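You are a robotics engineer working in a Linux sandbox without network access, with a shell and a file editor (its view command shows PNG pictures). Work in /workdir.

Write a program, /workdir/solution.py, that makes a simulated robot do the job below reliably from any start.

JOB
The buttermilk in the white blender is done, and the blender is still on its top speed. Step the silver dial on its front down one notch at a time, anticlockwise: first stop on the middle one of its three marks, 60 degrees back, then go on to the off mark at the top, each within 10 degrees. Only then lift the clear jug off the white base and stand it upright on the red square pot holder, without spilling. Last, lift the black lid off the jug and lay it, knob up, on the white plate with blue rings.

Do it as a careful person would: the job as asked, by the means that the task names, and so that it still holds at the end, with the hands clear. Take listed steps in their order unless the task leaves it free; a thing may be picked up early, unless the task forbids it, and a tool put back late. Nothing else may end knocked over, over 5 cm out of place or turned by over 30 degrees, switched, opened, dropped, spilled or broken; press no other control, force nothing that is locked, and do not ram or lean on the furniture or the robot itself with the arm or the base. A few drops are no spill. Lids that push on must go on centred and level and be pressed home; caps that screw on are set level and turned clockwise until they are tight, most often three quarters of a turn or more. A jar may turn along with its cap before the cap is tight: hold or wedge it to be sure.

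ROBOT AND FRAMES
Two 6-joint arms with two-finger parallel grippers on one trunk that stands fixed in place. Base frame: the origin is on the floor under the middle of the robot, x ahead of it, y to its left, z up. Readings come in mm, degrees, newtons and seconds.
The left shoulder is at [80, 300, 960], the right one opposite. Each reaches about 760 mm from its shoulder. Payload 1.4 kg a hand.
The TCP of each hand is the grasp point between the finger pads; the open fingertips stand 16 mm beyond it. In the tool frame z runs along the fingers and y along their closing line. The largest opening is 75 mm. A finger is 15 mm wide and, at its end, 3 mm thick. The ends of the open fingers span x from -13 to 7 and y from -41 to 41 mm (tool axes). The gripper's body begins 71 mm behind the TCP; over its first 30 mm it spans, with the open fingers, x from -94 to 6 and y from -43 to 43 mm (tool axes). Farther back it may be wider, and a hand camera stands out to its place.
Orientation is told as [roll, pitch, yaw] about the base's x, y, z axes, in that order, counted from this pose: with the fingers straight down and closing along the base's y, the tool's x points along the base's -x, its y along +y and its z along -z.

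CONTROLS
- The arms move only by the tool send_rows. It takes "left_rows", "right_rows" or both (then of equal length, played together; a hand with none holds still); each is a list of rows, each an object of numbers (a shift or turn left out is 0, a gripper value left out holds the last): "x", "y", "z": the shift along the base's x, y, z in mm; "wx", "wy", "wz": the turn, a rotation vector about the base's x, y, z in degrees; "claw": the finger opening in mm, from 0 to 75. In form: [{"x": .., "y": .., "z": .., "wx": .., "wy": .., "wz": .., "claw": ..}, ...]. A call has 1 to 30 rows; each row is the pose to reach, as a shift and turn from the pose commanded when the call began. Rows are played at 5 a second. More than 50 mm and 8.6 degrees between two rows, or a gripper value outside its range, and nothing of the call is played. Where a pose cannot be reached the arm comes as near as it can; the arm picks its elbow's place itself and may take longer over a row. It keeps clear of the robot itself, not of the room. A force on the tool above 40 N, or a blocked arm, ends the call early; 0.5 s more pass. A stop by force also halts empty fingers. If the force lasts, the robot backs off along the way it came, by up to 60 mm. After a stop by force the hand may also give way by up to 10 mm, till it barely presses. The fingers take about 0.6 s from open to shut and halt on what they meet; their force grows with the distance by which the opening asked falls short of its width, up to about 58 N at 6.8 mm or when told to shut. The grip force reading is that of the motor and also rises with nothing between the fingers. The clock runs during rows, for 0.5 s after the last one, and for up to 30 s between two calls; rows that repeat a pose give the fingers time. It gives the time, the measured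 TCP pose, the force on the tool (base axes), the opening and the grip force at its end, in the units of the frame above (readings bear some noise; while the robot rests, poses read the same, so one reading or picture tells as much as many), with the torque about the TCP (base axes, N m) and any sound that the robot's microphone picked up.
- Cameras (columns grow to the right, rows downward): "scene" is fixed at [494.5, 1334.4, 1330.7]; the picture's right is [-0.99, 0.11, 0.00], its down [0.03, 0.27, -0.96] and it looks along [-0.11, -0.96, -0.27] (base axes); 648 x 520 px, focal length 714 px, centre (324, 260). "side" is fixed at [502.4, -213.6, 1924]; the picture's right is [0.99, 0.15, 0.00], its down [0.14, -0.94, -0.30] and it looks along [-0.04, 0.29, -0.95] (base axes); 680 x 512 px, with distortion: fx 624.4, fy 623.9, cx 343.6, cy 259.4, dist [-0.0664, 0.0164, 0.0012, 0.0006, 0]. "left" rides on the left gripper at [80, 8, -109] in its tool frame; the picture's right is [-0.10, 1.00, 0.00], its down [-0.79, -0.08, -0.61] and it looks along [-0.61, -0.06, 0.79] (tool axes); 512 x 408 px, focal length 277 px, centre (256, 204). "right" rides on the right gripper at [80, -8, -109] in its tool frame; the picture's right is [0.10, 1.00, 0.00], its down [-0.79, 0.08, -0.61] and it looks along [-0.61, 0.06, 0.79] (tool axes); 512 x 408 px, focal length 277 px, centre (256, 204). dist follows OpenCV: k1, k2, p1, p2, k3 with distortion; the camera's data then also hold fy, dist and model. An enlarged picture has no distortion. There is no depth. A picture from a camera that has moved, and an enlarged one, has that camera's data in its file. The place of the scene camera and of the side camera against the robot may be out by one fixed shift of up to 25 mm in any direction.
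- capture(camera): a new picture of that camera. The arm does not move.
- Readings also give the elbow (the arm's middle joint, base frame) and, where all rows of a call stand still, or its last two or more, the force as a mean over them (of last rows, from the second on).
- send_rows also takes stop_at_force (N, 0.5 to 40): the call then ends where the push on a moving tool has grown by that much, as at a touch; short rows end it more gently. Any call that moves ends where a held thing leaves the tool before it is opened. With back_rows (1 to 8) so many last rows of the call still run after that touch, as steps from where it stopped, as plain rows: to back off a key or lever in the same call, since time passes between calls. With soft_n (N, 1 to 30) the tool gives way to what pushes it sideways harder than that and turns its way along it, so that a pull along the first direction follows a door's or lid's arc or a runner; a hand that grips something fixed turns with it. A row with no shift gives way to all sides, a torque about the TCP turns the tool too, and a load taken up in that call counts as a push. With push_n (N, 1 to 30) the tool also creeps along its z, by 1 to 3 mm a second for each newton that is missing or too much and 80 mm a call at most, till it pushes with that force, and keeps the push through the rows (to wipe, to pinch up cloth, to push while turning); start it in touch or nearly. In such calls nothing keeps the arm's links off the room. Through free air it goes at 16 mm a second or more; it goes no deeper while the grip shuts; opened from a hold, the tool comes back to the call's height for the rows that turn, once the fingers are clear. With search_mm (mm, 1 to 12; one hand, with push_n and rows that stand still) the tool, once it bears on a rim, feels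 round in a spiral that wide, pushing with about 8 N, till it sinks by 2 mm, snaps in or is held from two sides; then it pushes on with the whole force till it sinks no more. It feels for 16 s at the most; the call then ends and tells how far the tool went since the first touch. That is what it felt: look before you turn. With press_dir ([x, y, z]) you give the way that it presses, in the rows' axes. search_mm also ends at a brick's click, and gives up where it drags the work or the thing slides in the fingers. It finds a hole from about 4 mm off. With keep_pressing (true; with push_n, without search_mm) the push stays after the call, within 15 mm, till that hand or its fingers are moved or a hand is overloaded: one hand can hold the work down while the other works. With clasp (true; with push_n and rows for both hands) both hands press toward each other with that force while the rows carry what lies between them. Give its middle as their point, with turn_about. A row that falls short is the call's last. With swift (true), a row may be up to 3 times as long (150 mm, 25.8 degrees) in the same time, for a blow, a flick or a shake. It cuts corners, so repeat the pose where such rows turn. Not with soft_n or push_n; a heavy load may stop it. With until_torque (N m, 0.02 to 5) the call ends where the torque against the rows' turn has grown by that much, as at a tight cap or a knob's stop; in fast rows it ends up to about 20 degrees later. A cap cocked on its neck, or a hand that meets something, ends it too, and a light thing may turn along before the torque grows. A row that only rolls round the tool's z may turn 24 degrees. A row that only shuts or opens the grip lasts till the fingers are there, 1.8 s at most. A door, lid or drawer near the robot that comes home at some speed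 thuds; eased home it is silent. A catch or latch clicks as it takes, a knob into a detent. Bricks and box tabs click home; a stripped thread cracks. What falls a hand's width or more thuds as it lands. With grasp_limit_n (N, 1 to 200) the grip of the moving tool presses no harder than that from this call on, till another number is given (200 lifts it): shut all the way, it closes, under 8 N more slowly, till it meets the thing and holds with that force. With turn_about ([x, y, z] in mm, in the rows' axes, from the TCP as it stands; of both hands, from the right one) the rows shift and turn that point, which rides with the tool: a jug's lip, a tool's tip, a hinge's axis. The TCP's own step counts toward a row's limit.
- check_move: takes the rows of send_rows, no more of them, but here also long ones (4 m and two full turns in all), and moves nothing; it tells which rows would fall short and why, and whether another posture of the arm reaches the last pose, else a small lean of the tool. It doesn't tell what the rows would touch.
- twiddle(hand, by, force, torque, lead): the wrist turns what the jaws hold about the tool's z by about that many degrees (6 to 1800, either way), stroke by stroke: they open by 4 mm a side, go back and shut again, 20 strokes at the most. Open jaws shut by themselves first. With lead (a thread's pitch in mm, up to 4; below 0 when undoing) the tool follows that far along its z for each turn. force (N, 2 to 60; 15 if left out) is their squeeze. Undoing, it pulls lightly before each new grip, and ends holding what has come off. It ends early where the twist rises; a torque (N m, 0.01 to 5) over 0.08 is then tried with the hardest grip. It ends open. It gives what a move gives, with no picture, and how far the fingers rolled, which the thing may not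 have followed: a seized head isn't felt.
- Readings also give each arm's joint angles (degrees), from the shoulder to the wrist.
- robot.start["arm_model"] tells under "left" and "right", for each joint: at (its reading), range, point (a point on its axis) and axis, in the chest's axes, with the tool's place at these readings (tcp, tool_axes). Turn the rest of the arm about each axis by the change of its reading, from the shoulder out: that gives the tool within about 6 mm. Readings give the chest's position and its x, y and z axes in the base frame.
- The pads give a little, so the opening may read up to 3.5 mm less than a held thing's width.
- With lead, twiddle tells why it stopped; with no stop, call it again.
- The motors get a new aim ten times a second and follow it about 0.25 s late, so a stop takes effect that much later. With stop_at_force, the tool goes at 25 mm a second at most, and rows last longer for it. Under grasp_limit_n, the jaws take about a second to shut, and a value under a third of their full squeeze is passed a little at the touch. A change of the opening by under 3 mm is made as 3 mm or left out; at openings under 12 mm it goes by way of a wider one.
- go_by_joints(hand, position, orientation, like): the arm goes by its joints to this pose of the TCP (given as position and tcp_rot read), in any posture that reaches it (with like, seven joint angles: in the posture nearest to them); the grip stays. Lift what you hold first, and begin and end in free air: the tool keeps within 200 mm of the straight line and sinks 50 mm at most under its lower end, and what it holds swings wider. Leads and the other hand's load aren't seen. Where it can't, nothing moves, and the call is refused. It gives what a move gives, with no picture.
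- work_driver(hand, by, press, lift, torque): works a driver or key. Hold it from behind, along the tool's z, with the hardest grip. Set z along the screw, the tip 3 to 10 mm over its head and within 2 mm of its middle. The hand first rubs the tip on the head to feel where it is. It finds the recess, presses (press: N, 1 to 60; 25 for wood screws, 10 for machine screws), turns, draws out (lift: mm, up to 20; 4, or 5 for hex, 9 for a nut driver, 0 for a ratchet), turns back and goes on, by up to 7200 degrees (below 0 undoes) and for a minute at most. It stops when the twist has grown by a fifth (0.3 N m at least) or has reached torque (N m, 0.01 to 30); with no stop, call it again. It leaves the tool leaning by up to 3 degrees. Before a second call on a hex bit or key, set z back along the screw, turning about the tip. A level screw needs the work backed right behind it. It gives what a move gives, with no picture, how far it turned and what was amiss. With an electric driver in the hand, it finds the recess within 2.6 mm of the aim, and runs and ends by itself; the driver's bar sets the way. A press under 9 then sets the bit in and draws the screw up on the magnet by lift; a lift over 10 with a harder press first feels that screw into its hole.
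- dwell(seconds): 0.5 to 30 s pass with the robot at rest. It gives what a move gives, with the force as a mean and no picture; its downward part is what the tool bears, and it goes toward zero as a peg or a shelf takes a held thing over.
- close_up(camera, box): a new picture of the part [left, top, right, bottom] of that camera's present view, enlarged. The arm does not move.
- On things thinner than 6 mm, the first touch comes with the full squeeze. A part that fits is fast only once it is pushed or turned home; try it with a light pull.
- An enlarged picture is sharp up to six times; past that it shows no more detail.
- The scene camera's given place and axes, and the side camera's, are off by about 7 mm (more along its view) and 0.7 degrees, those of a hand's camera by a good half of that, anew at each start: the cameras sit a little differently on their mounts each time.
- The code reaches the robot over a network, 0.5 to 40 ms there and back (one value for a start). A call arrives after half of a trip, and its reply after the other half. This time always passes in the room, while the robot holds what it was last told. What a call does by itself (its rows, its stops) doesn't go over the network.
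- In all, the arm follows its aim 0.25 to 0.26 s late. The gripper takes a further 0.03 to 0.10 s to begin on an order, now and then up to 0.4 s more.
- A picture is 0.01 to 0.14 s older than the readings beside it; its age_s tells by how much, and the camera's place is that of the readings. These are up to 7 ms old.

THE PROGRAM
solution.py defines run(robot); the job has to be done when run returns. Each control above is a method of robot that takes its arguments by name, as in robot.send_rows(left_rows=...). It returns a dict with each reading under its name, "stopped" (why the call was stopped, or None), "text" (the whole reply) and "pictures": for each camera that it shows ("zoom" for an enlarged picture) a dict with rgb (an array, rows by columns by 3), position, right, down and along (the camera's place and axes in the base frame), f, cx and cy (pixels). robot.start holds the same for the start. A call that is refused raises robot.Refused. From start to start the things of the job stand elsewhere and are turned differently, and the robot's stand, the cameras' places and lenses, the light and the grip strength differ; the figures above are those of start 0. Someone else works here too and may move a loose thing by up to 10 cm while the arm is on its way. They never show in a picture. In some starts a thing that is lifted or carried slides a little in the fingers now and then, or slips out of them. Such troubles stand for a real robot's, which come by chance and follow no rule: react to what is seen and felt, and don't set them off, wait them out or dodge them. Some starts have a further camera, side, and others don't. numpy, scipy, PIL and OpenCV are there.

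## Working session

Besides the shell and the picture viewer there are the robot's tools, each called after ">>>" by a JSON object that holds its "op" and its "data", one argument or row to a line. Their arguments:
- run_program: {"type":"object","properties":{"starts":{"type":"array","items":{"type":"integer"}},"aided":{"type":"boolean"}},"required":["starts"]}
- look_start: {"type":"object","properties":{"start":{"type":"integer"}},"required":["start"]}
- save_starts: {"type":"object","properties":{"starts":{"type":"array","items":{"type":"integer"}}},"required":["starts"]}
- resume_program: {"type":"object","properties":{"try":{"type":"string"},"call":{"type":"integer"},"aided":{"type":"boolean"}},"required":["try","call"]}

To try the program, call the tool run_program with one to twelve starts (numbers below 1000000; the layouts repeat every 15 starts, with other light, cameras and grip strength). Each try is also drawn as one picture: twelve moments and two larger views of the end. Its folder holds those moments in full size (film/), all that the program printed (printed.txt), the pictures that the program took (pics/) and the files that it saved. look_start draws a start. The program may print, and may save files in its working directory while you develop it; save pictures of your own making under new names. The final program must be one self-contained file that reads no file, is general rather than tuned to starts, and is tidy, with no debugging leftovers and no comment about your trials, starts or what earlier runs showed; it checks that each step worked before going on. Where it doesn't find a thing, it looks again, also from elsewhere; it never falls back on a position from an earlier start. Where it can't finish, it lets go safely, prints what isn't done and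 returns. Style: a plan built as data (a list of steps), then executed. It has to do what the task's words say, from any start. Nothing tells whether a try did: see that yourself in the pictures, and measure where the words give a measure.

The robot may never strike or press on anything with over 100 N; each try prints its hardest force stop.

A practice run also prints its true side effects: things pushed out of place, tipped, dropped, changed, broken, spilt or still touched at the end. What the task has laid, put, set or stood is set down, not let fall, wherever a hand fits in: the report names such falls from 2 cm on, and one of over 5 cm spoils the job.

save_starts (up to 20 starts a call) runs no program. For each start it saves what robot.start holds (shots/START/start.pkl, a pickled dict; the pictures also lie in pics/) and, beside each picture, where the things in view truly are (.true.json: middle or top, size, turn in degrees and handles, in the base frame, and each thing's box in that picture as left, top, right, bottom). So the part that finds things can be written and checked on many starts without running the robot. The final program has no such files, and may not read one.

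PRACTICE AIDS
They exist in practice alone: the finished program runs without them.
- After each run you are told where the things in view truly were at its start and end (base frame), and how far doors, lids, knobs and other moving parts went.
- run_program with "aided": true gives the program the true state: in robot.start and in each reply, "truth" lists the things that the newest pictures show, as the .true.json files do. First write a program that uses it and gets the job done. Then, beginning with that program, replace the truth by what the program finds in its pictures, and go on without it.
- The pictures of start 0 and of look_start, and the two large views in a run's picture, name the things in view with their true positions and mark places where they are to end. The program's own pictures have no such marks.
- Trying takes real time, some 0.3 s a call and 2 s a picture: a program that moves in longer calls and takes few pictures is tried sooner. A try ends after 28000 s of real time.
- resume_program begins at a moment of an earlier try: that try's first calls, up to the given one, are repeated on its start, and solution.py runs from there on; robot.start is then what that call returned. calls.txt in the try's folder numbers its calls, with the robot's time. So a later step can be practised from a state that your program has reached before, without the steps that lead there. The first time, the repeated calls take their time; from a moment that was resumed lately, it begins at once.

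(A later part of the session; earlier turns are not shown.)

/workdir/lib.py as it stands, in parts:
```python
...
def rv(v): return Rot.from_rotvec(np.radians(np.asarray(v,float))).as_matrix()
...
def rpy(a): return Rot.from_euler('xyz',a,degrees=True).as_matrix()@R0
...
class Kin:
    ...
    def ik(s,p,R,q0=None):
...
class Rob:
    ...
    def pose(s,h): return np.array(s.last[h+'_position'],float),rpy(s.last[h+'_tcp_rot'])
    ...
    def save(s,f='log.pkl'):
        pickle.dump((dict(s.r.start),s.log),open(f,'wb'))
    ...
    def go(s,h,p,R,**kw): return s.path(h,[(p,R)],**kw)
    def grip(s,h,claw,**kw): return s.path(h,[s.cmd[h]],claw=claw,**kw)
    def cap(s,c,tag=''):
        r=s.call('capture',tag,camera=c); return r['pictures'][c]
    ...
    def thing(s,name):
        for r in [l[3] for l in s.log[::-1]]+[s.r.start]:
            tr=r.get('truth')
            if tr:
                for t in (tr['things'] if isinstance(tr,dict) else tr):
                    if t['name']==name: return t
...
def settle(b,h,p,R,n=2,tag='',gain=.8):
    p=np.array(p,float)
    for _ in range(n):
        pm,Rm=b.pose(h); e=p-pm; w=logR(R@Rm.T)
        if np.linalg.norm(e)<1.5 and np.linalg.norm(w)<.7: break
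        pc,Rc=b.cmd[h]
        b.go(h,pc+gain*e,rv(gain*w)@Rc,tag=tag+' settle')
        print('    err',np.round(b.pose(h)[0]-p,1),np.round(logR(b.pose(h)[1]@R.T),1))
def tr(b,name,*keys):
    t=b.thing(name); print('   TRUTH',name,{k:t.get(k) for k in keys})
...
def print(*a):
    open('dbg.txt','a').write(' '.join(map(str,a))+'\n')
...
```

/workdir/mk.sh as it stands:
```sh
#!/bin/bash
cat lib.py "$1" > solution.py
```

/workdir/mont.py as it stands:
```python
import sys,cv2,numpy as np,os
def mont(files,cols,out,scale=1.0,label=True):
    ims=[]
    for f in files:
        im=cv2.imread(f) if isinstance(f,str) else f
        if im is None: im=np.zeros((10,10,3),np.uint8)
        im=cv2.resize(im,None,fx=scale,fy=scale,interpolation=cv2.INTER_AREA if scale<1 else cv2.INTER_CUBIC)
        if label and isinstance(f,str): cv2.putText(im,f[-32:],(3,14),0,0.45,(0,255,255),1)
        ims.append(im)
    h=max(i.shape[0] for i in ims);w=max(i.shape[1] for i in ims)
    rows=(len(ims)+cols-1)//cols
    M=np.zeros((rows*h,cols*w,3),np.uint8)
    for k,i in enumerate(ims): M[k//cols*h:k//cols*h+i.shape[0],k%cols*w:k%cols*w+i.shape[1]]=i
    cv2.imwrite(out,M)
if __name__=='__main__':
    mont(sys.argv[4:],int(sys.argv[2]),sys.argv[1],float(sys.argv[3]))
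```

View /workdir/v/a.png

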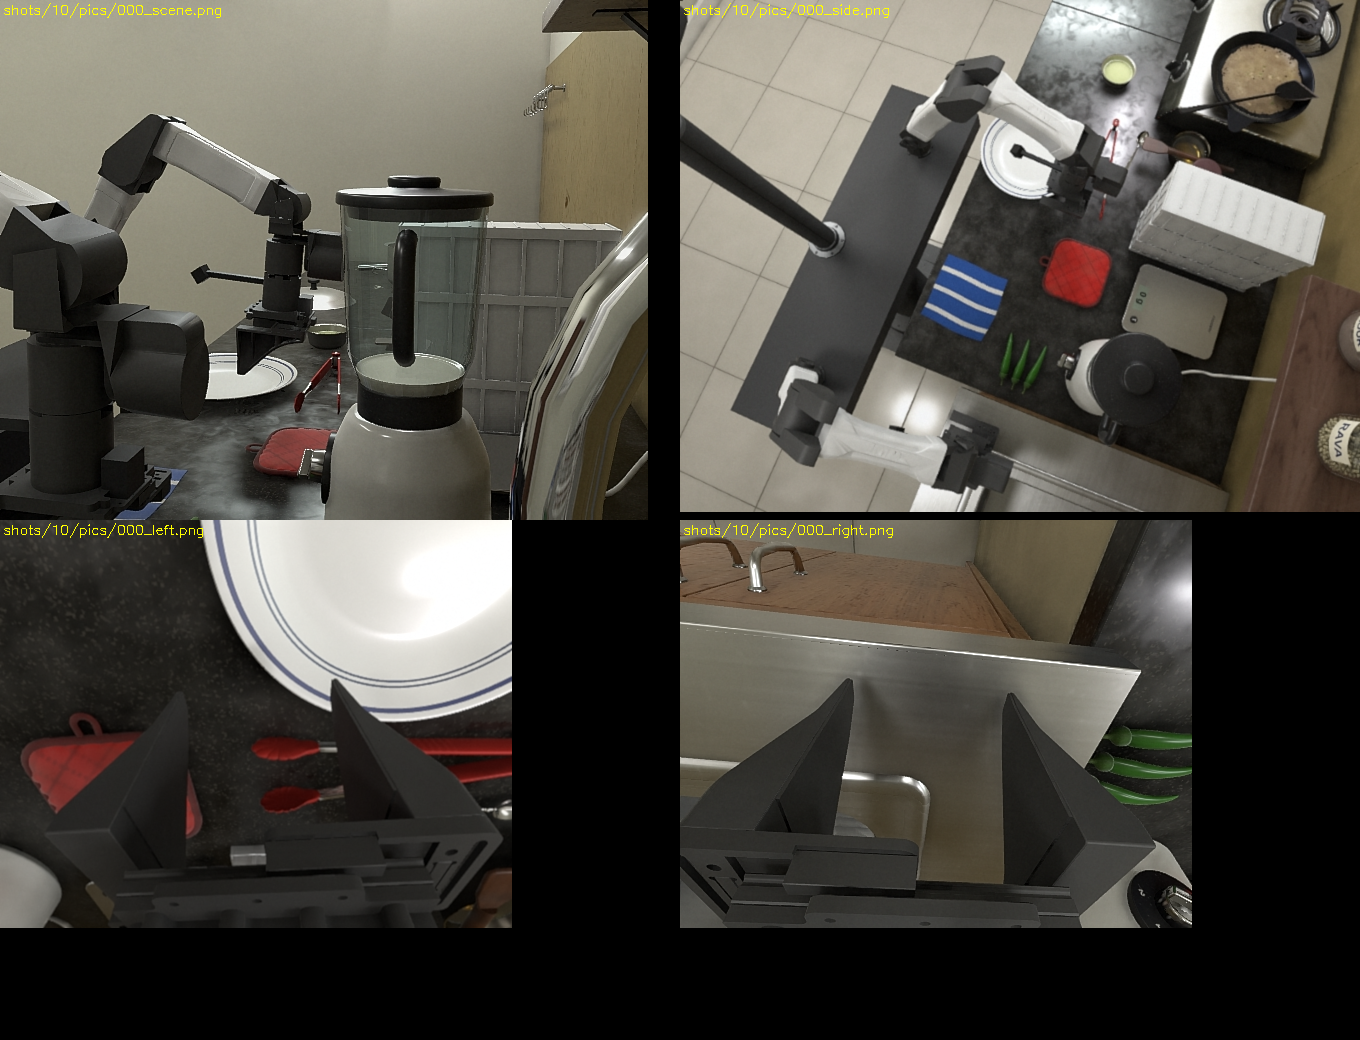

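View /workdir/runs/012_start10/film.png

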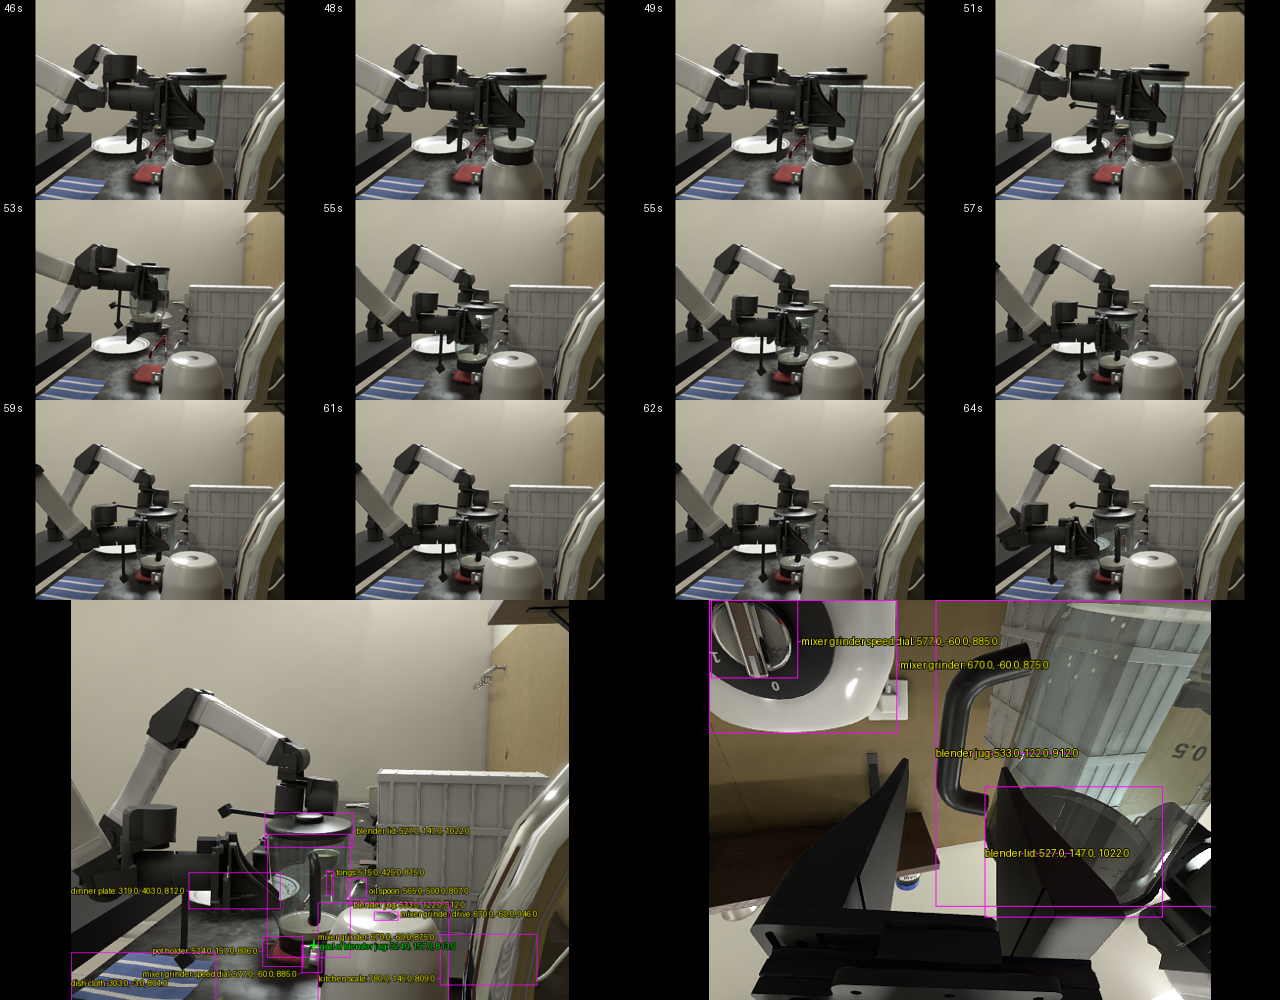

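```bash
cd /workdir; cut -c1-330 runs/012_start10/dbg.txt; cat e2.py e3.py
```

```text
[1] t=47.4 load right p=[ 680.3 -169.  1081.3] dp=[  0.3  -2.1 -52.6] dR=[-4.4  8.3 -0.3] F=[3.7, 0.3, -4.0] T=[-0.34, 0.2, 0.05] w=16.3 g=51.9 q=[16.0, 30.5, 0.0, 87.9, -28.8, 106.1, 0.8]
   TRUTH blender jug {'yaw': -88.0, 'tilt': 0, 'foot_top_z': [950.0, 1155.0], 'handles': [[674.0, -169.0, 1077.0]]}
    err [ 0.3 -0.3  2.9] [ 0.4 -0.4 -0.1]
[4] t=48.3 load right p=[ 679.9 -168.9 1084.1] dp=[   6.5   -1.8 -105.6] dR=[-8.9 16.7 -0.9] F=[-3.2, -0.7, -10.0] T=[-0.59, -0.1, 0.02] w=16.3 g=51.7 q=[16.1, 30.4, 0.0, 87.8, -29.0, 106.3, 1.0]
   TRUTH blender jug {'yaw': -88.0, 'tilt': 0, 'foot_top_z': [950.0, 1155.0], 'handles': [[674.0, -169.0, 1077.0]]}
    err [-0.1 -0.2  5.7] [ 0.7 -0.8 -0.2]
[6] t=49.1 lift right p=[ 680.7 -168.8 1086.3] dp=[  11.8   -0.9 -132.5] dR=[-10.3  19.6  -1. ] F=[-4.3, -0.6, -10.9] T=[-0.86, -0.18, -0.04] w=16.3 g=51.8 q=[16.1, 30.3, 0.0, 86.7, -26.9, 106.2, 1.0]
   TRUTH blender jug {'yaw': -88.0, 'tilt': 1, 'foot_top_z': [949.0, 1158.0], 'handles': [[674.0, -169.0, 1079.0]]}
    err [ 0.7 -0.1 -7.1] [ 0.5  0.  -0.2]
[8] t=50.0 lift right p=[ 682.3 -168.1 1097. ] dp=[  16.3    0.7 -147. ] dR=[-10.9  21.6  -0.8] F=[-9.5, -2.2, -14.5] T=[-0.83, -0.36, 0.04] w=16.3 g=51.7 q=[16.1, 30.2, 0.0, 82.5, -20.7, 106.2, 1.0]
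   TRUTH blender jug {'yaw': -88.0, 'tilt': 3, 'foot_top_z': [956.0, 1170.0], 'handles': [[676.0, -168.0, 1089.0]]}
    err [  2.3   0.6 -21.4] [-0.1  2.  -0.1]
[11] t=50.8 same right p=[ 682.  -168.5 1097.7] dp=[  16.     0.3 -146.3] dR=[-10.9  21.5  -0.9] F=[-1.8, -0.7, -12.7] T=[-0.83, -0.27, 0.01] w=16.3 g=51.9 q=[16.0, 30.2, 0.0, 82.4, -20.7, 106.1, 1.0]
   TRUTH blender jug {'yaw': -88.0, 'tilt': 3, 'foot_top_z': [956.0, 1171.0], 'handles': [[676.0, -168.0, 1089.0]]}
    err [  2.    0.2 -20.7] [-0.1  1.9 -0.2]
[13] t=51.7 carry right p=[ 654.8 -108.  1103.7] dp=[  16.2    6.5 -138.6] dR=[-13.7  20.2  -0.6] F=[14.6, 6.8, -6.0] T=[-0.96, -0.09, -0.1] w=16.3 g=52.3 q=[22.3, 27.6, 0.0, 85.0, -20.7, 107.0, 0.3]
   TRUTH blender jug {'yaw': -82.0, 'tilt': 3, 'foot_top_z': [958.0, 1176.0], 'handles': [[648.0, -105.0, 1094.0]]}
    err [  3.    5.3 -14.7] [-0.9  1.7  0.2]
[15] t=52.7 carry right p=[ 555.    80.7 1102.6] dp=[  -0.4   32.9 -139.5] dR=[-19.3  14.9   3.4] F=[6.7, 13.1, -7.5] T=[-0.94, -0.4, -0.1] w=15.8 g=52.2 q=[42.3, 27.7, 0.0, 85.2, -21.1, 108.1, 1.0]
   TRUTH blender jug {'yaw': -66.0, 'tilt': 3, 'foot_top_z': [954.0, 1169.0], 'handles': [[543.0, 77.0, 1088.0]]}
    err [-12.3  27.8 -15.8] [-0.7  1.6  4.2]
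[18] t=53.7 down right p=[ 567.5   50.1 1042.4] dp=[   4.9   -3.7 -119.7] dR=[-18.4  14.4  -1.2] F=[0.5, 0.7, -4.3] T=[-0.78, -0.39, -0.04] w=15.8 g=52.1 q=[39.9, 30.1, 0.0, 96.8, -36.3, 110.3, 0.4]
   TRUTH blender jug {'yaw': -71.0, 'tilt': 2, 'foot_top_z': [897.0, 1109.0], 'handles': [[558.0, 43.0, 1030.0]]}
    err [ 0.2 -2.8  2.4] [-0.5  0.4 -0.4]
[20] t=54.6 down right p=[566.9  50.8 975.3] dp=[  -0.6   -7.2 -124.6] dR=[-18.9  14.6  -1.2] F=[0.7, 0.9, -6.3] T=[-0.82, -0.47, 0.05] w=15.9 g=51.8 q=[40.1, 37.1, 0.0, 102.1, -48.1, 110.3, 0.2]
   TRUTH blender jug {'yaw': -73.0, 'tilt': 5, 'foot_top_z': [822.0, 1044.0], 'handles': [[557.0, 43.0, 961.0]]}
    err [-0.4 -2.1 -4.7] [-1.   0.8 -0.3]
[23] t=55.4 z25 right p=[568.7  52.1 970.3] dp=[   0.    -6.8 -113.9] dR=[-18.   13.5  -1.1] F=[-2.3, -3.4, -5.1] T=[-0.92, -0.4, -0.02] w=15.8 g=51.8 q=[40.0, 38.7, 0.0, 102.3, -51.1, 110.3, 0.2]
   TRUTH blender jug {'yaw': -73.0, 'tilt': 4, 'foot_top_z': [820.0, 1038.0], 'handles': [[558.0, 44.0, 956.0]]}
    err [ 1.4 -0.8  5.3] [-0.2 -0.2 -0.2]
[25] t=56.3 z15 right p=[568.5  52.1 957.9] dp=[  -0.9   -7.5 -115.9] dR=[-18.2  13.8  -1.2] F=[0.2, -0.3, -5.7] T=[-0.94, -0.36, -0.05] w=15.8 g=51.9 q=[40.0, 40.1, 0.0, 102.7, -52.7, 110.3, 0.2]
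   TRUTH blender jug {'yaw': -73.0, 'tilt': 4, 'foot_top_z': [808.0, 1026.0], 'handles': [[558.0, 44.0, 944.0]]}
    err [ 1.2 -0.8  2.9] [-0.4  0.  -0.3]
[27] t=57.1 z5 right p=[569.1  52.9 956. ] dp=[  -1.    -7.3 -107.4] dR=[-17.4  12.8  -1.1] F=[2.3, 1.5, -5.7] T=[-0.94, -0.26, -0.04] w=15.8 g=52.1 q=[40.1, 41.1, 0.0, 102.9, -55.1, 110.3, 0.2]
   TRUTH blender jug {'yaw': -73.0, 'tilt': 3, 'foot_top_z': [808.0, 1023.0], 'handles': [[559.0, 45.0, 942.0]]}
    err [ 1.8 -0.  11. ] [ 0.4 -0.9 -0.2]
[29] t=57.9 z-5 right p=[570.4  53.6 953.6] dp=[ -0.5  -7.2 -99.3] dR=[-16.2  11.7  -1.2] F=[-0.1, -0.8, -4.9] T=[-0.9, -0.24, -0.04] w=15.8 g=51.4 q=[40.0, 42.3, 0.0, 103.0, -57.8, 110.3, 0.4]
   TRUTH blender jug {'yaw': -73.0, 'tilt': 1, 'foot_top_z': [810.0, 1019.0], 'handles': [[560.0, 46.0, 940.0]]}
    err [ 3.1  0.7 18.6] [ 1.6 -1.9 -0.2]
[31] t=58.8 z-15 right p=[570.4  54.8 951.8] dp=[ -1.2  -6.6 -90.7] dR=[-15.2  11.1  -1.2] F=[-0.3, -0.9, -4.0] T=[-0.79, -0.19, 0.0] w=15.8 g=52.1 q=[40.1, 43.2, 0.0, 103.0, -59.7, 110.3, 0.8]
   TRUTH blender jug {'yaw': -73.0, 'tilt': 0, 'foot_top_z': [811.0, 1017.0], 'handles': [[561.0, 47.0, 938.0]]}
    err [ 3.1  1.9 26.8] [ 2.5 -2.5 -0.2]
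[33] t=59.6 unload right p=[571.3  54.5 950.4] dp=[ -3.4  -6.3 -60.7] dR=[-7.3  6.4 -0.7] F=[1.1, 1.4, -7.7] T=[-0.06, -0.36, -0.06] w=15.8 g=52.0 q=[40.0, 42.4, 0.0, 102.3, -55.8, 110.5, 1.5]
   TRUTH blender jug {'yaw': -73.0, 'tilt': 2, 'foot_top_z': [809.0, 1019.0], 'handles': [[562.0, 47.0, 938.0]]}
    err [ 0.9 -0.3 -1.4] [ 1.6 -0.5 -0.5]
[35] t=60.5 unload right p=[571.   54.  946.7] dp=[ 0.6 -0.8 -5.1] dR=[ 1.3 -0.  -0.5] F=[0.9, 2.0, -1.0] T=[0.31, -0.16, -0.04] w=15.8 g=51.9 q=[40.0, 42.5, 0.0, 102.3, -55.4, 110.5, 1.6]
   TRUTH blender jug {'yaw': -73.0, 'tilt': 2, 'foot_top_z': [808.0, 1019.0], 'handles': [[562.0, 46.0, 937.0]]}
    err [ 0.6 -0.8 -5.1] [ 1.3 -0.  -0.5]
[38] t=61.9 open right p=[572.  52. 946.] dp=[ 1.6 -2.8 -5.8] dR=[ 1.6  0.2 -1.1] F=[0.4, -0.9, -0.5] T=[0.1, -0.12, 0.09] w=45.8 g=0.0 q=[39.9, 42.6, 0.0, 102.4, -55.3, 111.0, 1.9]
   TRUTH blender jug {'yaw': -73.0, 'tilt': 1, 'foot_top_z': [807.0, 1017.0], 'handles': [[560.0, 44.0, 935.0]]}
[40] t=63.8 back right p=[487.8  25.  944.2] dp=[ 2.   1.  -7.6] dR=[-0.2  0.8  0. ] F=[3.6, 4.0, -3.1] T=[-0.03, 0.14, 0.04] w=45.8 g=0.0 q=[44.5, 29.7, 0.0, 125.5, -64.3, 114.5, 0.9]
   TRUTH blender jug {'yaw': -73.0, 'tilt': 2, 'foot_top_z': [806.0, 1018.0], 'handles': [[558.0, 42.0, 934.0]]}
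   TRUTH pot holder {'centre': [524.0, 157.0, 806.0], 'yaw': 91.0}
def run(robot):
    b=Rob(robot); h='right'
    DN='mixer grinder speed dial'
    D=np.array(b.thing(DN)['centre']); ax=unit([1,0,-.06])
    c=robot.start['pictures']['scene']; box=boxat(c,D+[-30,0,10],90)
    b.go(h,[400,-300,980],rpy([0,-30,0]))
    Rm=rpy([0,-57,0])
    G=D+[-12,0,4]
    for k in range(2):
        Ra=rv(ax*30)@Rm; Ga=D+rv(ax*30)@(G-D)
        b.go(h,Ga-ax*50,Ra,claw=55,tag='pre')
        settle(b,h,Ga-ax*50,Ra)
        b.cap(h)
        b.go(h,b.cmd[h][0]+ax*50,b.cmd[h][1],step=10,tag='in')
        settle(b,h,Ga,Ra)
        b.cap(h); b.zoom('scene',box)
        b.grip(h,0,tag='grip',grasp_limit_n=25)
        b.cap(h); tr(b,DN,'now')
        p0,R0_=b.cmd[h]
        for a in (10,20,30,40,50,60):
            Q=rv(-ax*a)
            r=b.path(h,[(D+Q@(p0-D),Q@R0_)],dstep=5,tag=f'turn{a}')
            b.zoom('scene',box) if a in (30,60) else b.cap(h)
            tr(b,DN,'now')
        print(r['text'][-400:])
        b.grip(h,55,tag='open')
        b.cap(h); tr(b,DN,'now')
        b.go(h,b.cmd[h][0]-ax*50,b.cmd[h][1],step=15,tag='out')
        b.cap(h); tr(b,DN,'now'); tr(b,'mixer grinder','centre','yaw')
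    b.save()
def run(robot):
    b=Rob(robot); h='right'
    B=np.array([670,-60.]); H=np.array([670,-168,1077.]); pot=np.array([521,151,812.])
    def look(tag=''):
        b.cap('scene',tag); tr(b,'blender jug','centre','yaw','tilt','foot_top_z','handles'); tr(b,'blender lid','centre','tilt','foot_top_z')
    R=rpy([0,-90,0])
    b.go(h,[480,-120,960],rpy([0,-60,0]),claw=46)
    b.go(h,H+[-90,0,0],R); settle(b,h,H+[-90,0,0],R); b.cap(h)
    b.go(h,b.cmd[h][0]+[60,0,0],b.cmd[h][1],step=15); settle(b,h,H+[-30,0,0],R); b.cap(h)
    b.go(h,b.cmd[h][0]+[40,0,0],b.cmd[h][1],step=10); settle(b,h,H+[10,0,0],R); b.cap(h); look()
    b.grip(h,0,grasp_limit_n=200,tag='grip'); b.cap(h); look()
    for dz in (10,10,10,10,20):
        b.go(h,b.cmd[h][0]+[0,0,dz],b.cmd[h][1],step=5,tag='lift',hold=2); look()
    b.cap(h)
    settle(b,h,H+[10,0,50],R); look(); b.cap(h)
    R2=rv([0,0,25])@R; G=pot+rv([0,0,25])@np.array([10,-108,127.])
    off=b.cmd[h][0]-b.pose(h)[0]; Ro=b.cmd[h][1]@b.pose(h)[1].T
    b.go(h,np.r_[G[:2],1127]+off,rv([0,0,25])@b.cmd[h][1],step=15,dstep=3,tag='carry'); look(); b.cap(h)
    b.go(h,G+[0,0,40]+off,b.cmd[h][1],step=15,tag='down'); settle(b,h,G+[0,0,40],R2); look(); b.cap(h)
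    for k in range(7):
        b.go(h,b.cmd[h][0]+[0,0,-10],b.cmd[h][1],step=5,tag='lower',hold=3); look()
        if b.thing('blender jug')['foot_top_z'][0]<813 and b.last[h+'_wrist_force'][2]>0: break
    b.grip(h,46,tag='open'); look(); b.cap(h)
    b.go(h,b.cmd[h][0]-R2[:,2]*90,b.cmd[h][1],step=15,tag='back'); look(); b.cap(h)
    b.save()
```

```bash
cd /workdir; cat > m5.py <<'E'
from lib import *
from builtins import print
import json,glob
L={}
for i in range(15):
    s=pickle.load(open(f'shots/{i}/start.pkl','rb')); th={}
    for f in glob.glob(f'shots/{i}/pics/*.true.json'):
        for t in json.load(open(f))['things']: th.setdefault(t['name'],t)
    L[i]=(s,th)
if __name__=='__main__':
  m=L[0][0]['arm_model']['left']; print({k:np.round(v,1).tolist() for k,v in m.items()})
  for i,(s,th) in L.items():
    K=Kin(s['arm_model']['left']); pot=th['pot holder']['centre']; pl=th['dinner plate']['centre']; B=th['blender lid']['centre']
    yaw=np.degrees(np.arctan2(pot[1]-300,pot[0]-80)); ok=[]
    for t in range(0,70,5):
        q,e1,e2=K.ik(np.array([pot[0],pot[1],1090.]),rpy([0,-t,yaw]))
        if e1<.5 and e2<.3: ok.append(t)
    yaw2=np.degrees(np.arctan2(pl[1]-300,pl[0]-80)); ok2=[]
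    for t in range(0,70,5):
        q,e1,e2=K.ik(np.array([pl[0],pl[1],845.]),rpy([0,-t,yaw2]))
        if e1<.5 and e2<.3: ok2.append(t)
    print(i,'B',B[:2],'pot',pot[:2],th['pot holder']['yaw'],'plate',pl[:2],'knob pitch',ok[:1],'plate pitch',ok2[-1:])
E
python3 m5.py
```

```text
Traceback (most recent call last):
  File "/workdir/m5.py", line 11, in <module>
    m=L[0][0]['arm_model']['left']; print({k:np.round(v,1).tolist() for k,v in m.items()})
                                             ~~~~~~~~^^^^^
numpy._core._exceptions._UFuncOutputCastingError: Cannot cast ufunc 'multiply' output from dtype('float64') to dtype('bool') with casting rule 'same_kind'
```

```bash
cd /workdir; sed -i "s/print({k:np.round(v,1).tolist() for k,v in m.items()})/print(m)/" m5.py; python3 m5.py
```

```text
{'at': [0.23, 26.57, 0.0, 93.13, 60.17, 90.39, -0.31], 'range': [[-148.0, 173.0], [-88.0, 118.0], [0.0, 0.0], [2.0, 175.0], [-88.0, 88.0], [2.0, 178.0], [-118.0, 118.0]], 'point': [[60.0, 300.0, -40.9], [80.0, 299.9, 0.0], [80.0, 299.9, 0.0], [198.1, 299.4, 236.1], [440.6, 298.4, 166.9], [480.3, 298.3, 93.0], [440.9, 298.7, 57.6]], 'axis': [[0.0, 0.0, -1.0], [0.0041, 1.0, 0.0], [0.0, 0.0, 0.0], [0.0041, 1.0, 0.0], [0.0041, 1.0, 0.0], [1.0, -0.0041, 0.0024], [-0.0024, -0.0068, 1.0]], 'slides': [False, False, False, False, False, False, False], 'tcp': [397.2, 300.0, -73.5], 'tool_axes': [[-1.0, 0.0095, -0.0024], [0.0094, 0.9999, 0.0068], [0.0024, 0.0068, -1.0]]}
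0 B [670.0, -60.0] pot [480.0, 100.0] -90.0 plate [320.0, 349.0] knob pitch [30] plate pitch [55]
1 B [720.0, -10.0] pot [530.0, 150.0] -90.0 plate [357.0, 383.0] knob pitch [35] plate pitch [65]
2 B [720.0, -60.0] pot [620.0, 142.0] 92.0 plate [384.0, 348.0] knob pitch [50] plate pitch [65]
3 B [670.0, -110.0] pot [509.0, 65.0] 96.0 plate [302.0, 303.0] knob pitch [40] plate pitch [50]
4 B [720.0, -110.0] pot [530.0, 21.0] 170.0 plate [390.0, 260.0] knob pitch [45] plate pitch [65]
5 B [720.0, -60.0] pot [530.0, 100.0] -90.0 plate [370.0, 422.0] knob pitch [40] plate pitch [65]
6 B [670.0, -60.0] pot [512.0, 119.0] 0.0 plate [331.0, 369.0] knob pitch [35] plate pitch [60]
7 B [670.0, -60.0] pot [547.0, 127.0] 177.0 plate [310.0, 386.0] knob pitch [40] plate pitch [55]
8 B [670.0, -10.0] pot [480.0, 150.0] -90.0 plate [300.0, 396.0] knob pitch [30] plate pitch [55]
9 B [670.0, -60.0] pot [508.0, 133.0] 85.0 plate [313.0, 403.0] knob pitch [35] plate pitch [55]
10 B [670.0, -60.0] pot [521.0, 151.0] 91.0 plate [319.0, 403.0] knob pitch [35] plate pitch [55]
11 B [670.0, -60.0] pot [480.0, 100.0] -90.0 plate [334.0, 324.0] knob pitch [30] plate pitch [55]
12 B [670.0, -60.0] pot [479.0, 63.0] 100.0 plate [309.0, 328.0] knob pitch [35] plate pitch [50]
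13 B [670.0, -60.0] pot [480.0, 100.0] -90.0 plate [318.0, 343.0] knob pitch [30] plate pitch [55]
14 B [670.0, -10.0] pot [472.0, 119.0] -90.0 plate [319.0, 387.0] knob pitch [30] plate pitch [55]
```

```bash
cd /workdir; cat > e12.py <<'E'
def run(robot):
    b=Rob(robot); h='left'
    def look(cam=True):
        b.cap('scene'); tr(b,'blender lid','centre','tilt','foot_top_z','handles'); tr(b,'blender jug','centre','tilt','foot_top_z')
        if cam: b.cap(h)
    b.go('right',[400,-150,1000],rpy([0,-70,10]),tag='away')
    look(False)
    N=np.array(b.thing('blender lid')['handles'][0]); yaw=np.degrees(np.arctan2(N[1]-300,N[0]-80)); R=rpy([0,-45,yaw]); f=rv([0,0,yaw])@[1,0,0]
    b.go(h,[400,300,1000],rpy([0,-20,0]))
    b.go(h,N-f*100+[0,0,90],R,claw=70); settle(b,h,N-f*100+[0,0,90],R); look()
    G=N-f*8+[0,0,14]
    b.go(h,b.cmd[h][0]+(G+[0,0,40]-b.pose(h)[0]),b.cmd[h][1],step=15); settle(b,h,G+[0,0,40],R); look()
    for k in range(6):
        b.go(h,b.cmd[h][0]+[0,0,-20 if k==0 else -7],b.cmd[h][1],step=5,tag='down',hold=2); look(k in(0,3,5))
    b.grip(h,0,tag='grip',grasp_limit_n=30); look()
    for k in range(5):
        b.go(h,b.cmd[h][0]+[0,0,12],b.cmd[h][1],step=4,tag='lift',hold=2); look(k in (2,4))
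    b.save()
E
./mk.sh e12.py
```

```text
(no output)
```

>>> {"op": "resume_program", "data": {
  "try": "012_start10",
  "call": 107,
  "aided": true
}}

```text
start 10: the program ran to its end; ended at 93 s after 43 calls; force stops 0; side effects: mixer lid is still touched; picture: runs/013_start10/film.png
truly, at the start (base frame, mm): mixer grinder speed dial middle [577.0, -60.0, 885.0], turned to 120.0 degrees (shut 0.0, open 120.0); blender jug middle [670.0, -85.0, 1053.0], turned -90.0 degrees; pot holder middle [521.0, 151.0, 806.0], turned 91.0 degrees; blender lid middle [670.0, -60.0, 1162.0], turned -90.0 degrees; dinner plate middle [319.0, 403.0, 812.0], turned -177.0 degrees; tongs middle [515.0, 425.0, 815.0], turned -87.0 degrees; chilli middle [450.0, -100.0, 810.0], turned -80.0 degrees; chilli middle [485.0, -100.0, 810.0], turned -88.0 degrees; chilli middle [520.0, -100.0, 810.0], turned -96.0 degrees; oil spoon middle [565.0, 500.0, 807.0], turned 82.0 degrees; dish cloth middle [303.0, -3.0, 801.0], its own corners [[224.0, 82.0, 801.0], [219.0, -77.0, 801.0], [378.0, -84.0, 801.0], [383.0, 75.0, 801.0]], 100% lying open; lid middle [722.0, 437.0, 940.0], turned -72.0 degrees; wooden spatula middle [687.0, 506.0, 869.0], turned -178.0 degrees; mixer grinder middle [670.0, -60.0, 875.0], turned -90.0 degrees; kitchen scale tare button middle [694.0, 90.0, 819.0], slid to -0.0 (shut 0.0, open 2.0); steel oil bowl middle [688.0, 534.0, 831.0], turned -90.0 degrees
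truly, at the end (base frame, mm): mixer grinder speed dial middle [577.0, -60.0, 885.0], turned to 0.4 degrees (shut 0.0, open 120.0); blender jug middle [537.0, 122.0, 912.0], turned -73.0 degrees; pot holder middle [524.0, 156.0, 806.0], turned 90.0 degrees; blender lid middle [515.0, 152.0, 1049.0], turned -74.0 degrees; dinner plate middle [319.0, 403.0, 812.0], turned -177.0 degrees; chilli middle [450.0, -100.0, 810.0], turned -80.0 degrees; chilli middle [485.0, -100.0, 810.0], turned -88.0 degrees; chilli middle [520.0, -100.0, 810.0], turned -96.0 degrees; dish cloth middle [303.0, -3.0, 801.0], its own corners [[224.0, 82.0, 801.0], [219.0, -77.0, 801.0], [378.0, -84.0, 801.0], [383.0, 75.0, 801.0]], 100% lying open; mixer grinder drive middle [670.0, -60.0, 946.0], turned to 82759.9 degrees (shut 0.0, open 180.0); kitchen scale tare button middle [694.0, 90.0, 819.0], slid to -0.0 (shut 0.0, open 2.0); mixer grinder middle [670.0, -60.0, 875.0], turned -90.0 degrees; spice rack middle [778.0, 307.0, 951.0], turned -90.0 degrees; kitchen scale middle [780.0, 145.0, 809.0], turned -90.0 degrees; lid middle [722.0, 437.0, 940.0], turned -72.0 degrees; tongs middle [515.0, 425.0, 815.0], turned -87.0 degrees
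truly, parts that move: mixer grinder speed dial turns from 0 (shut) to 120 (open) degrees: 120 at the start, 0.4 to 120 on the way, 0.4 at the end; kitchen scale tare button slides from 0 (shut) to 2 (open) mm: -0 at the start, -0 to -0 on the way, -0 at the end; mixer grinder drive turns from 0 (shut) to 180 (open) degrees: 82759.9 at the start, 82759.9 to 82759.9 on the way, 82759.9 at the end
```

```bash
cd /workdir; cut -c1-260 runs/013_start10/dbg.txt; ls runs/013_start10/pics; python3 mont.py v/a.png 3 0.9 runs/013_start10/pics/*left.png
```

```text
[1] t=65.4 away right p=[ 400.  -151.  1008.7] dp=[ 0.  -1.   8.7] dR=[ 0.1 -1.2  0.2] F=[1.7, 0.8, -2.3] T=[0.0, -0.09, -0.02] w=46.3 g=0.0 q=[31.9, -21.2, 0.0, 142.6, -11.3, 110.6, 7.3]
   TRUTH blender lid {'centre': [531.0, 146.0, 1022.0], 'tilt': 2, 'foot_top_z': [1000.0, 1044.0], 'handles': [[531.0, 145.0, 1036.0]]}
   TRUTH blender jug {'centre': [538.0, 122.0, 912.0], 'tilt': 2, 'foot_top_z': [806.0, 1018.0]}
[3] t=66.8  left p=[400.4 301.3 998.2] dp=[ 0.4  1.3 -1.8] dR=[ 0.2  0.8 -0. ] F=[5.4, -0.8, 2.9] T=[0.06, 0.07, 0.07] w=75.0 g=0.1 q=[-0.2, 6.9, 0.0, 92.9, 61.0, 90.0, -0.3]
[4] t=68.5  left p=[ 436.9  178.2 1120.1] dp=[ 0.5  0.7 -5.9] dR=[0.3 1.  0.5] F=[2.2, 0.0, 1.3] T=[0.02, 0.1, 0.09] w=70.0 g=0.1 q=[17.7, 2.0, 0.0, 78.5, 55.5, 89.5, -0.5]
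[5] t=69.3  settle left p=[ 437.2  177.  1123.4] dp=[ 1.1  0.1 -7.3] dR=[0.5 1.2 0.5] F=[-1.4, 0.2, -2.8] T=[-0.02, -0.02, 0.05] w=70.0 g=0.1 q=[17.9, 1.9, 0.0, 78.0, 55.5, 89.5, -0.8]
    err [ 0.8 -0.5 -2.6] [0.3 0.4 0.1]
[6] t=70.0  settle left p=[ 436.9  177.3 1124.9] dp=[ 1.5 -0.  -7.9] dR=[0.3 1.5 0.4] F=[0.2, -0.7, -2.2] T=[0.0, 0.04, 0.03] w=70.0 g=0.1 q=[17.7, 1.8, 0.0, 77.9, 55.6, 88.9, -0.8]
    err [ 0.5 -0.2 -1.1] [-0.1  0.4 -0. ]
   TRUTH blender lid {'centre': [531.0, 146.0, 1022.0], 'tilt': 2, 'foot_top_z': [1000.0, 1044.0], 'handles': [[531.0, 145.0, 1036.0]]}
   TRUTH blender jug {'centre': [538.0, 122.0, 912.0], 'tilt': 2, 'foot_top_z': [806.0, 1018.0]}
[9] t=72.1  left p=[ 519.4  150.4 1100. ] dp=[-2.6  2.8  2.1] dR=[-0.1  0.1  0.3] F=[-8.7, 3.6, -7.1] T=[0.04, -0.03, -0.04] w=70.0 g=0.1 q=[17.7, 18.6, 0.0, 64.7, 50.6, 88.8, -0.9]
[10] t=72.8  settle left p=[ 522.   147.9 1095.1] dp=[-3.2  2.5  5.2] dR=[-0.2 -0.5  0. ] F=[-5.2, 2.5, -1.9] T=[-0.01, 0.06, -0.08] w=70.0 g=0.1 q=[18.0, 19.2, 0.0, 64.9, 50.0, 89.0, -0.9]
    err [-1.4  0.3  5.1] [-0.3 -0.9 -0.3]
[11] t=73.6  settle left p=[ 524.3  147.1 1087.3] dp=[-2.   1.9  1.5] dR=[-0.3 -0.2 -0.1] F=[-0.7, 1.2, -0.8] T=[-0.06, -0.01, 0.06] w=70.0 g=0.1 q=[18.0, 20.2, 0.0, 64.9, 50.0, 89.1, -0.7]
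    err [ 0.9 -0.5 -2.7] [-0.1  0.1 -0.2]
   TRUTH blender lid {'centre': [531.0, 146.0, 1022.0], 'tilt': 2, 'foot_top_z': [1000.0, 1044.0], 'handles': [[531.0, 145.0, 1036.0]]}
   TRUTH blender jug {'centre': [538.0, 122.0, 912.0], 'tilt': 2, 'foot_top_z': [806.0, 1018.0]}
[14] t=75.4 down left p=[ 528.6  146.1 1065.7] dp=[ 2.3  0.9 -0.1] dR=[ 0.  -0.   0.1] F=[4.9, -0.5, 2.7] T=[-0.01, 0.11, 0.01] w=70.0 g=0.4 q=[18.0, 20.1, 0.0, 70.0, 45.3, 89.4, -0.7]
   TRUTH blender lid {'centre': [532.0, 147.0, 1022.0], 'tilt': 1, 'foot_top_z': [1001.0, 1044.0], 'handles': [[532.0, 147.0, 1036.0]]}
   TRUTH blender jug {'centre': [539.0, 122.0, 912.0], 'tilt': 1, 'foot_top_z': [807.0, 1017.0]}
[17] t=76.9 down left p=[ 530.7  145.8 1065. ] dp=[4.4 0.6 6.2] dR=[-0.2 -1.   0.3] F=[5.0, -1.2, 4.1] T=[0.07, 0.03, 0.02] w=70.0 g=0.0 q=[18.1, 19.5, 0.0, 71.5, 43.4, 89.6, -0.7]
   TRUTH blender lid {'centre': [534.0, 147.0, 1022.0], 'tilt': 1, 'foot_top_z': [1001.0, 1044.0], 'handles': [[534.0, 146.0, 1036.0]]}
   TRUTH blender jug {'centre': [539.0, 122.0, 912.0], 'tilt': 1, 'foot_top_z': [807.0, 1017.0]}
[19] t=78.3 down left p=[ 530.6  146.  1064.5] dp=[ 4.3  0.8 12.7] dR=[-0.5 -2.1  0.2] F=[3.1, -0.9, 4.6] T=[0.08, 0.1, 0.02] w=70.0 g=0.0 q=[18.1, 18.4, 0.0, 73.8, 41.1, 89.7, -0.7]
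   TRUTH blender lid {'centre': [535.0, 147.0, 1022.0], 'tilt': 1, 'foot_top_z': [1000.0, 1044.0], 'handles': [[535.0, 146.0, 1036.0]]}
   TRUTH blender jug {'centre': [539.0, 122.0, 912.0], 'tilt': 1, 'foot_top_z': [807.0, 1017.0]}
[21] t=79.7 down left p=[ 531.8  146.3 1064. ] dp=[ 5.5  1.1 19.2] dR=[-0.6 -3.1  0.3] F=[-1.5, 0.9, 3.2] T=[0.15, 0.1, 0.05] w=70.0 g=0.0 q=[18.1, 17.7, 0.0, 75.4, 39.2, 89.9, -0.7]
   TRUTH blender lid {'centre': [536.0, 147.0, 1022.0], 'tilt': 1, 'foot_top_z': [1000.0, 1044.0], 'handles': [[537.0, 147.0, 1036.0]]}
   TRUTH blender jug {'centre': [540.0, 123.0, 912.0], 'tilt': 1, 'foot_top_z': [807.0, 1018.0]}
[24] t=81.1 down left p=[ 534.9  146.3 1063.8] dp=[ 8.6  1.1 26. ] dR=[-0.6 -4.3  0.6] F=[2.6, -1.2, 7.4] T=[0.19, 0.1, 0.1] w=70.0 g=0.0 q=[18.1, 17.3, 0.0, 76.7, 37.1, 90.3, -0.9]
   TRUTH blender lid {'centre': [539.0, 148.0, 1022.0], 'tilt': 2, 'foot_top_z': [1000.0, 1045.0], 'handles': [[540.0, 148.0, 1036.0]]}
   TRUTH blender jug {'centre': [541.0, 123.0, 912.0], 'tilt': 2, 'foot_top_z': [807.0, 1018.0]}
[26] t=82.5 down left p=[ 541.1  144.6 1063.7] dp=[14.8 -0.6 32.9] dR=[-1.3 -6.7  0.6] F=[1.4, 0.1, 6.2] T=[0.18, 0.02, 0.06] w=70.0 g=0.1 q=[18.2, 16.7, 0.0, 79.0, 33.0, 90.5, -0.9]
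   TRUTH blender lid {'centre': [537.0, 146.0, 1022.0], 'tilt': 1, 'foot_top_z': [1000.0, 1044.0], 'handles': [[537.0, 146.0, 1036.0]]}
   TRUTH blender jug {'centre': [540.0, 123.0, 912.0], 'tilt': 1, 'foot_top_z': [807.0, 1017.0]}
[29] t=84.4 grip left p=[ 540.6  140.4 1063.9] dp=[14.3 -4.8 33.1] dR=[-2.  -6.7 -0.1] F=[2.6, -1.0, 7.1] T=[0.15, 0.05, 0.05] w=50.4 g=30.6 q=[18.3, 16.6, 0.0, 79.2, 32.5, 89.6, -0.8]
   TRUTH blender lid {'centre': [538.0, 147.0, 1022.0], 'tilt': 1, 'foot_top_z': [1000.0, 1044.0], 'handles': [[538.0, 147.0, 1036.0]]}
   TRUTH blender jug {'centre': [540.0, 123.0, 912.0], 'tilt': 1, 'foot_top_z': [807.0, 1017.0]}
[32] t=86.0 lift left p=[ 537.6  141.1 1065.1] dp=[11.3 -4.1 22.3] dR=[-1.7 -5.6 -0.2] F=[-3.9, 1.7, -0.9] T=[-0.03, -0.24, -0.04] w=50.4 g=30.6 q=[18.3, 17.0, 0.0, 77.8, 34.9, 89.5, -0.9]
   TRUTH blender lid {'centre': [534.0, 148.0, 1024.0], 'tilt': 2, 'foot_top_z': [1000.0, 1047.0], 'handles': [[535.0, 148.0, 1037.0]]}
   TRUTH blender jug {'centre': [539.0, 123.0, 912.0], 'tilt': 1, 'foot_top_z': [807.0, 1017.0]}
[34] t=87.6 lift left p=[ 534.8  141.6 1067.5] dp=[ 8.5 -3.6 12.7] dR=[-1.3 -3.7 -0.3] F=[-3.1, 1.2, -2.5] T=[-0.02, -0.16, 0.03] w=50.4 g=30.1 q=[18.2, 18.1, 0.0, 74.5, 38.9, 89.2, -0.7]
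   TRUTH blender lid {'centre': [530.0, 148.0, 1026.0], 'tilt': 4, 'foot_top_z': [1000.0, 1053.0], 'handles': [[531.0, 148.0, 1040.0]]}
   TRUTH blender jug {'centre': [539.0, 123.0, 912.0], 'tilt': 1, 'foot_top_z': [807.0, 1017.0]}
[36] t=89.2 lift left p=[ 532.   140.7 1070.7] dp=[ 5.7 -4.5  3.9] dR=[-1.1 -1.9 -0.2] F=[-3.0, 1.0, -3.9] T=[-0.06, -0.15, -0.03] w=50.4 g=30.0 q=[18.3, 19.5, 0.0, 70.7, 43.0, 89.1, -0.4]
   TRUTH blender lid {'centre': [526.0, 147.0, 1030.0], 'tilt': 6, 'foot_top_z': [1000.0, 1060.0], 'handles': [[528.0, 147.0, 1043.0]]}
   TRUTH blender jug {'centre': [537.0, 122.0, 912.0], 'tilt': 2, 'foot_top_z': [806.0, 1018.0]}
[39] t=90.9 lift left p=[ 523.6  144.  1076.5] dp=[-2.7 -1.2 -2.3] dR=[-0.2  0.6 -0.1] F=[-4.9, 1.7, -3.5] T=[-0.06, -0.07, -0.04] w=50.4 g=30.4 q=[18.3, 20.4, 0.0, 66.8, 48.8, 89.1, -0.4]
   TRUTH blender lid {'centre': [516.0, 151.0, 1037.0], 'tilt': 9, 'foot_top_z': [1003.0, 1071.0], 'handles': [[518.0, 150.0, 1050.0]]}
   TRUTH blender jug {'centre': [537.0, 122.0, 912.0], 'tilt': 2, 'foot_top_z': [806.0, 1018.0]}
[41] t=92.5 lift left p=[ 522.3  144.8 1088.7] dp=[-4.  -0.4 -2.1] dR=[-0.1  0.6 -0.1] F=[-5.6, 0.8, -4.5] T=[-0.04, -0.08, -0.02] w=50.4 g=30.2 q=[18.4, 21.1, 0.0, 62.8, 52.0, 89.3, -0.4]
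   TRUTH blender lid {'centre': [515.0, 152.0, 1049.0], 'tilt': 9, 'foot_top_z': [1015.0, 1084.0], 'handles': [[517.0, 151.0, 1063.0]]}
   TRUTH blender jug {'centre': [537.0, 122.0, 912.0], 'tilt': 2, 'foot_top_z': [806.0, 1018.0]}
122_right.json
122_right.png
124_scene.json
124_scene.png
129_scene.json
129_scene.png
130_left.json
130_left.png
134_scene.json
134_scene.png
135_left.json
135_left.png
137_scene.json
137_scene.png
138_left.json
138_left.png
140_scene.json
140_scene.png
142_scene.json
142_scene.png
144_scene.json
144_scene.png
145_left.json
145_left.png
147_scene.json
147_scene.png
149_scene.json
149_scene.png
150_left.json
150_left.png
152_scene.json
152_scene.png
153_left.json
153_left.png
155_scene.json
155_scene.png
157_scene.json
157_scene.png
159_scene.json
159_scene.png
160_left.json
160_left.png
162_scene.json
162_scene.png
164_scene.json
164_scene.png
165_left.json
165_left.png
```

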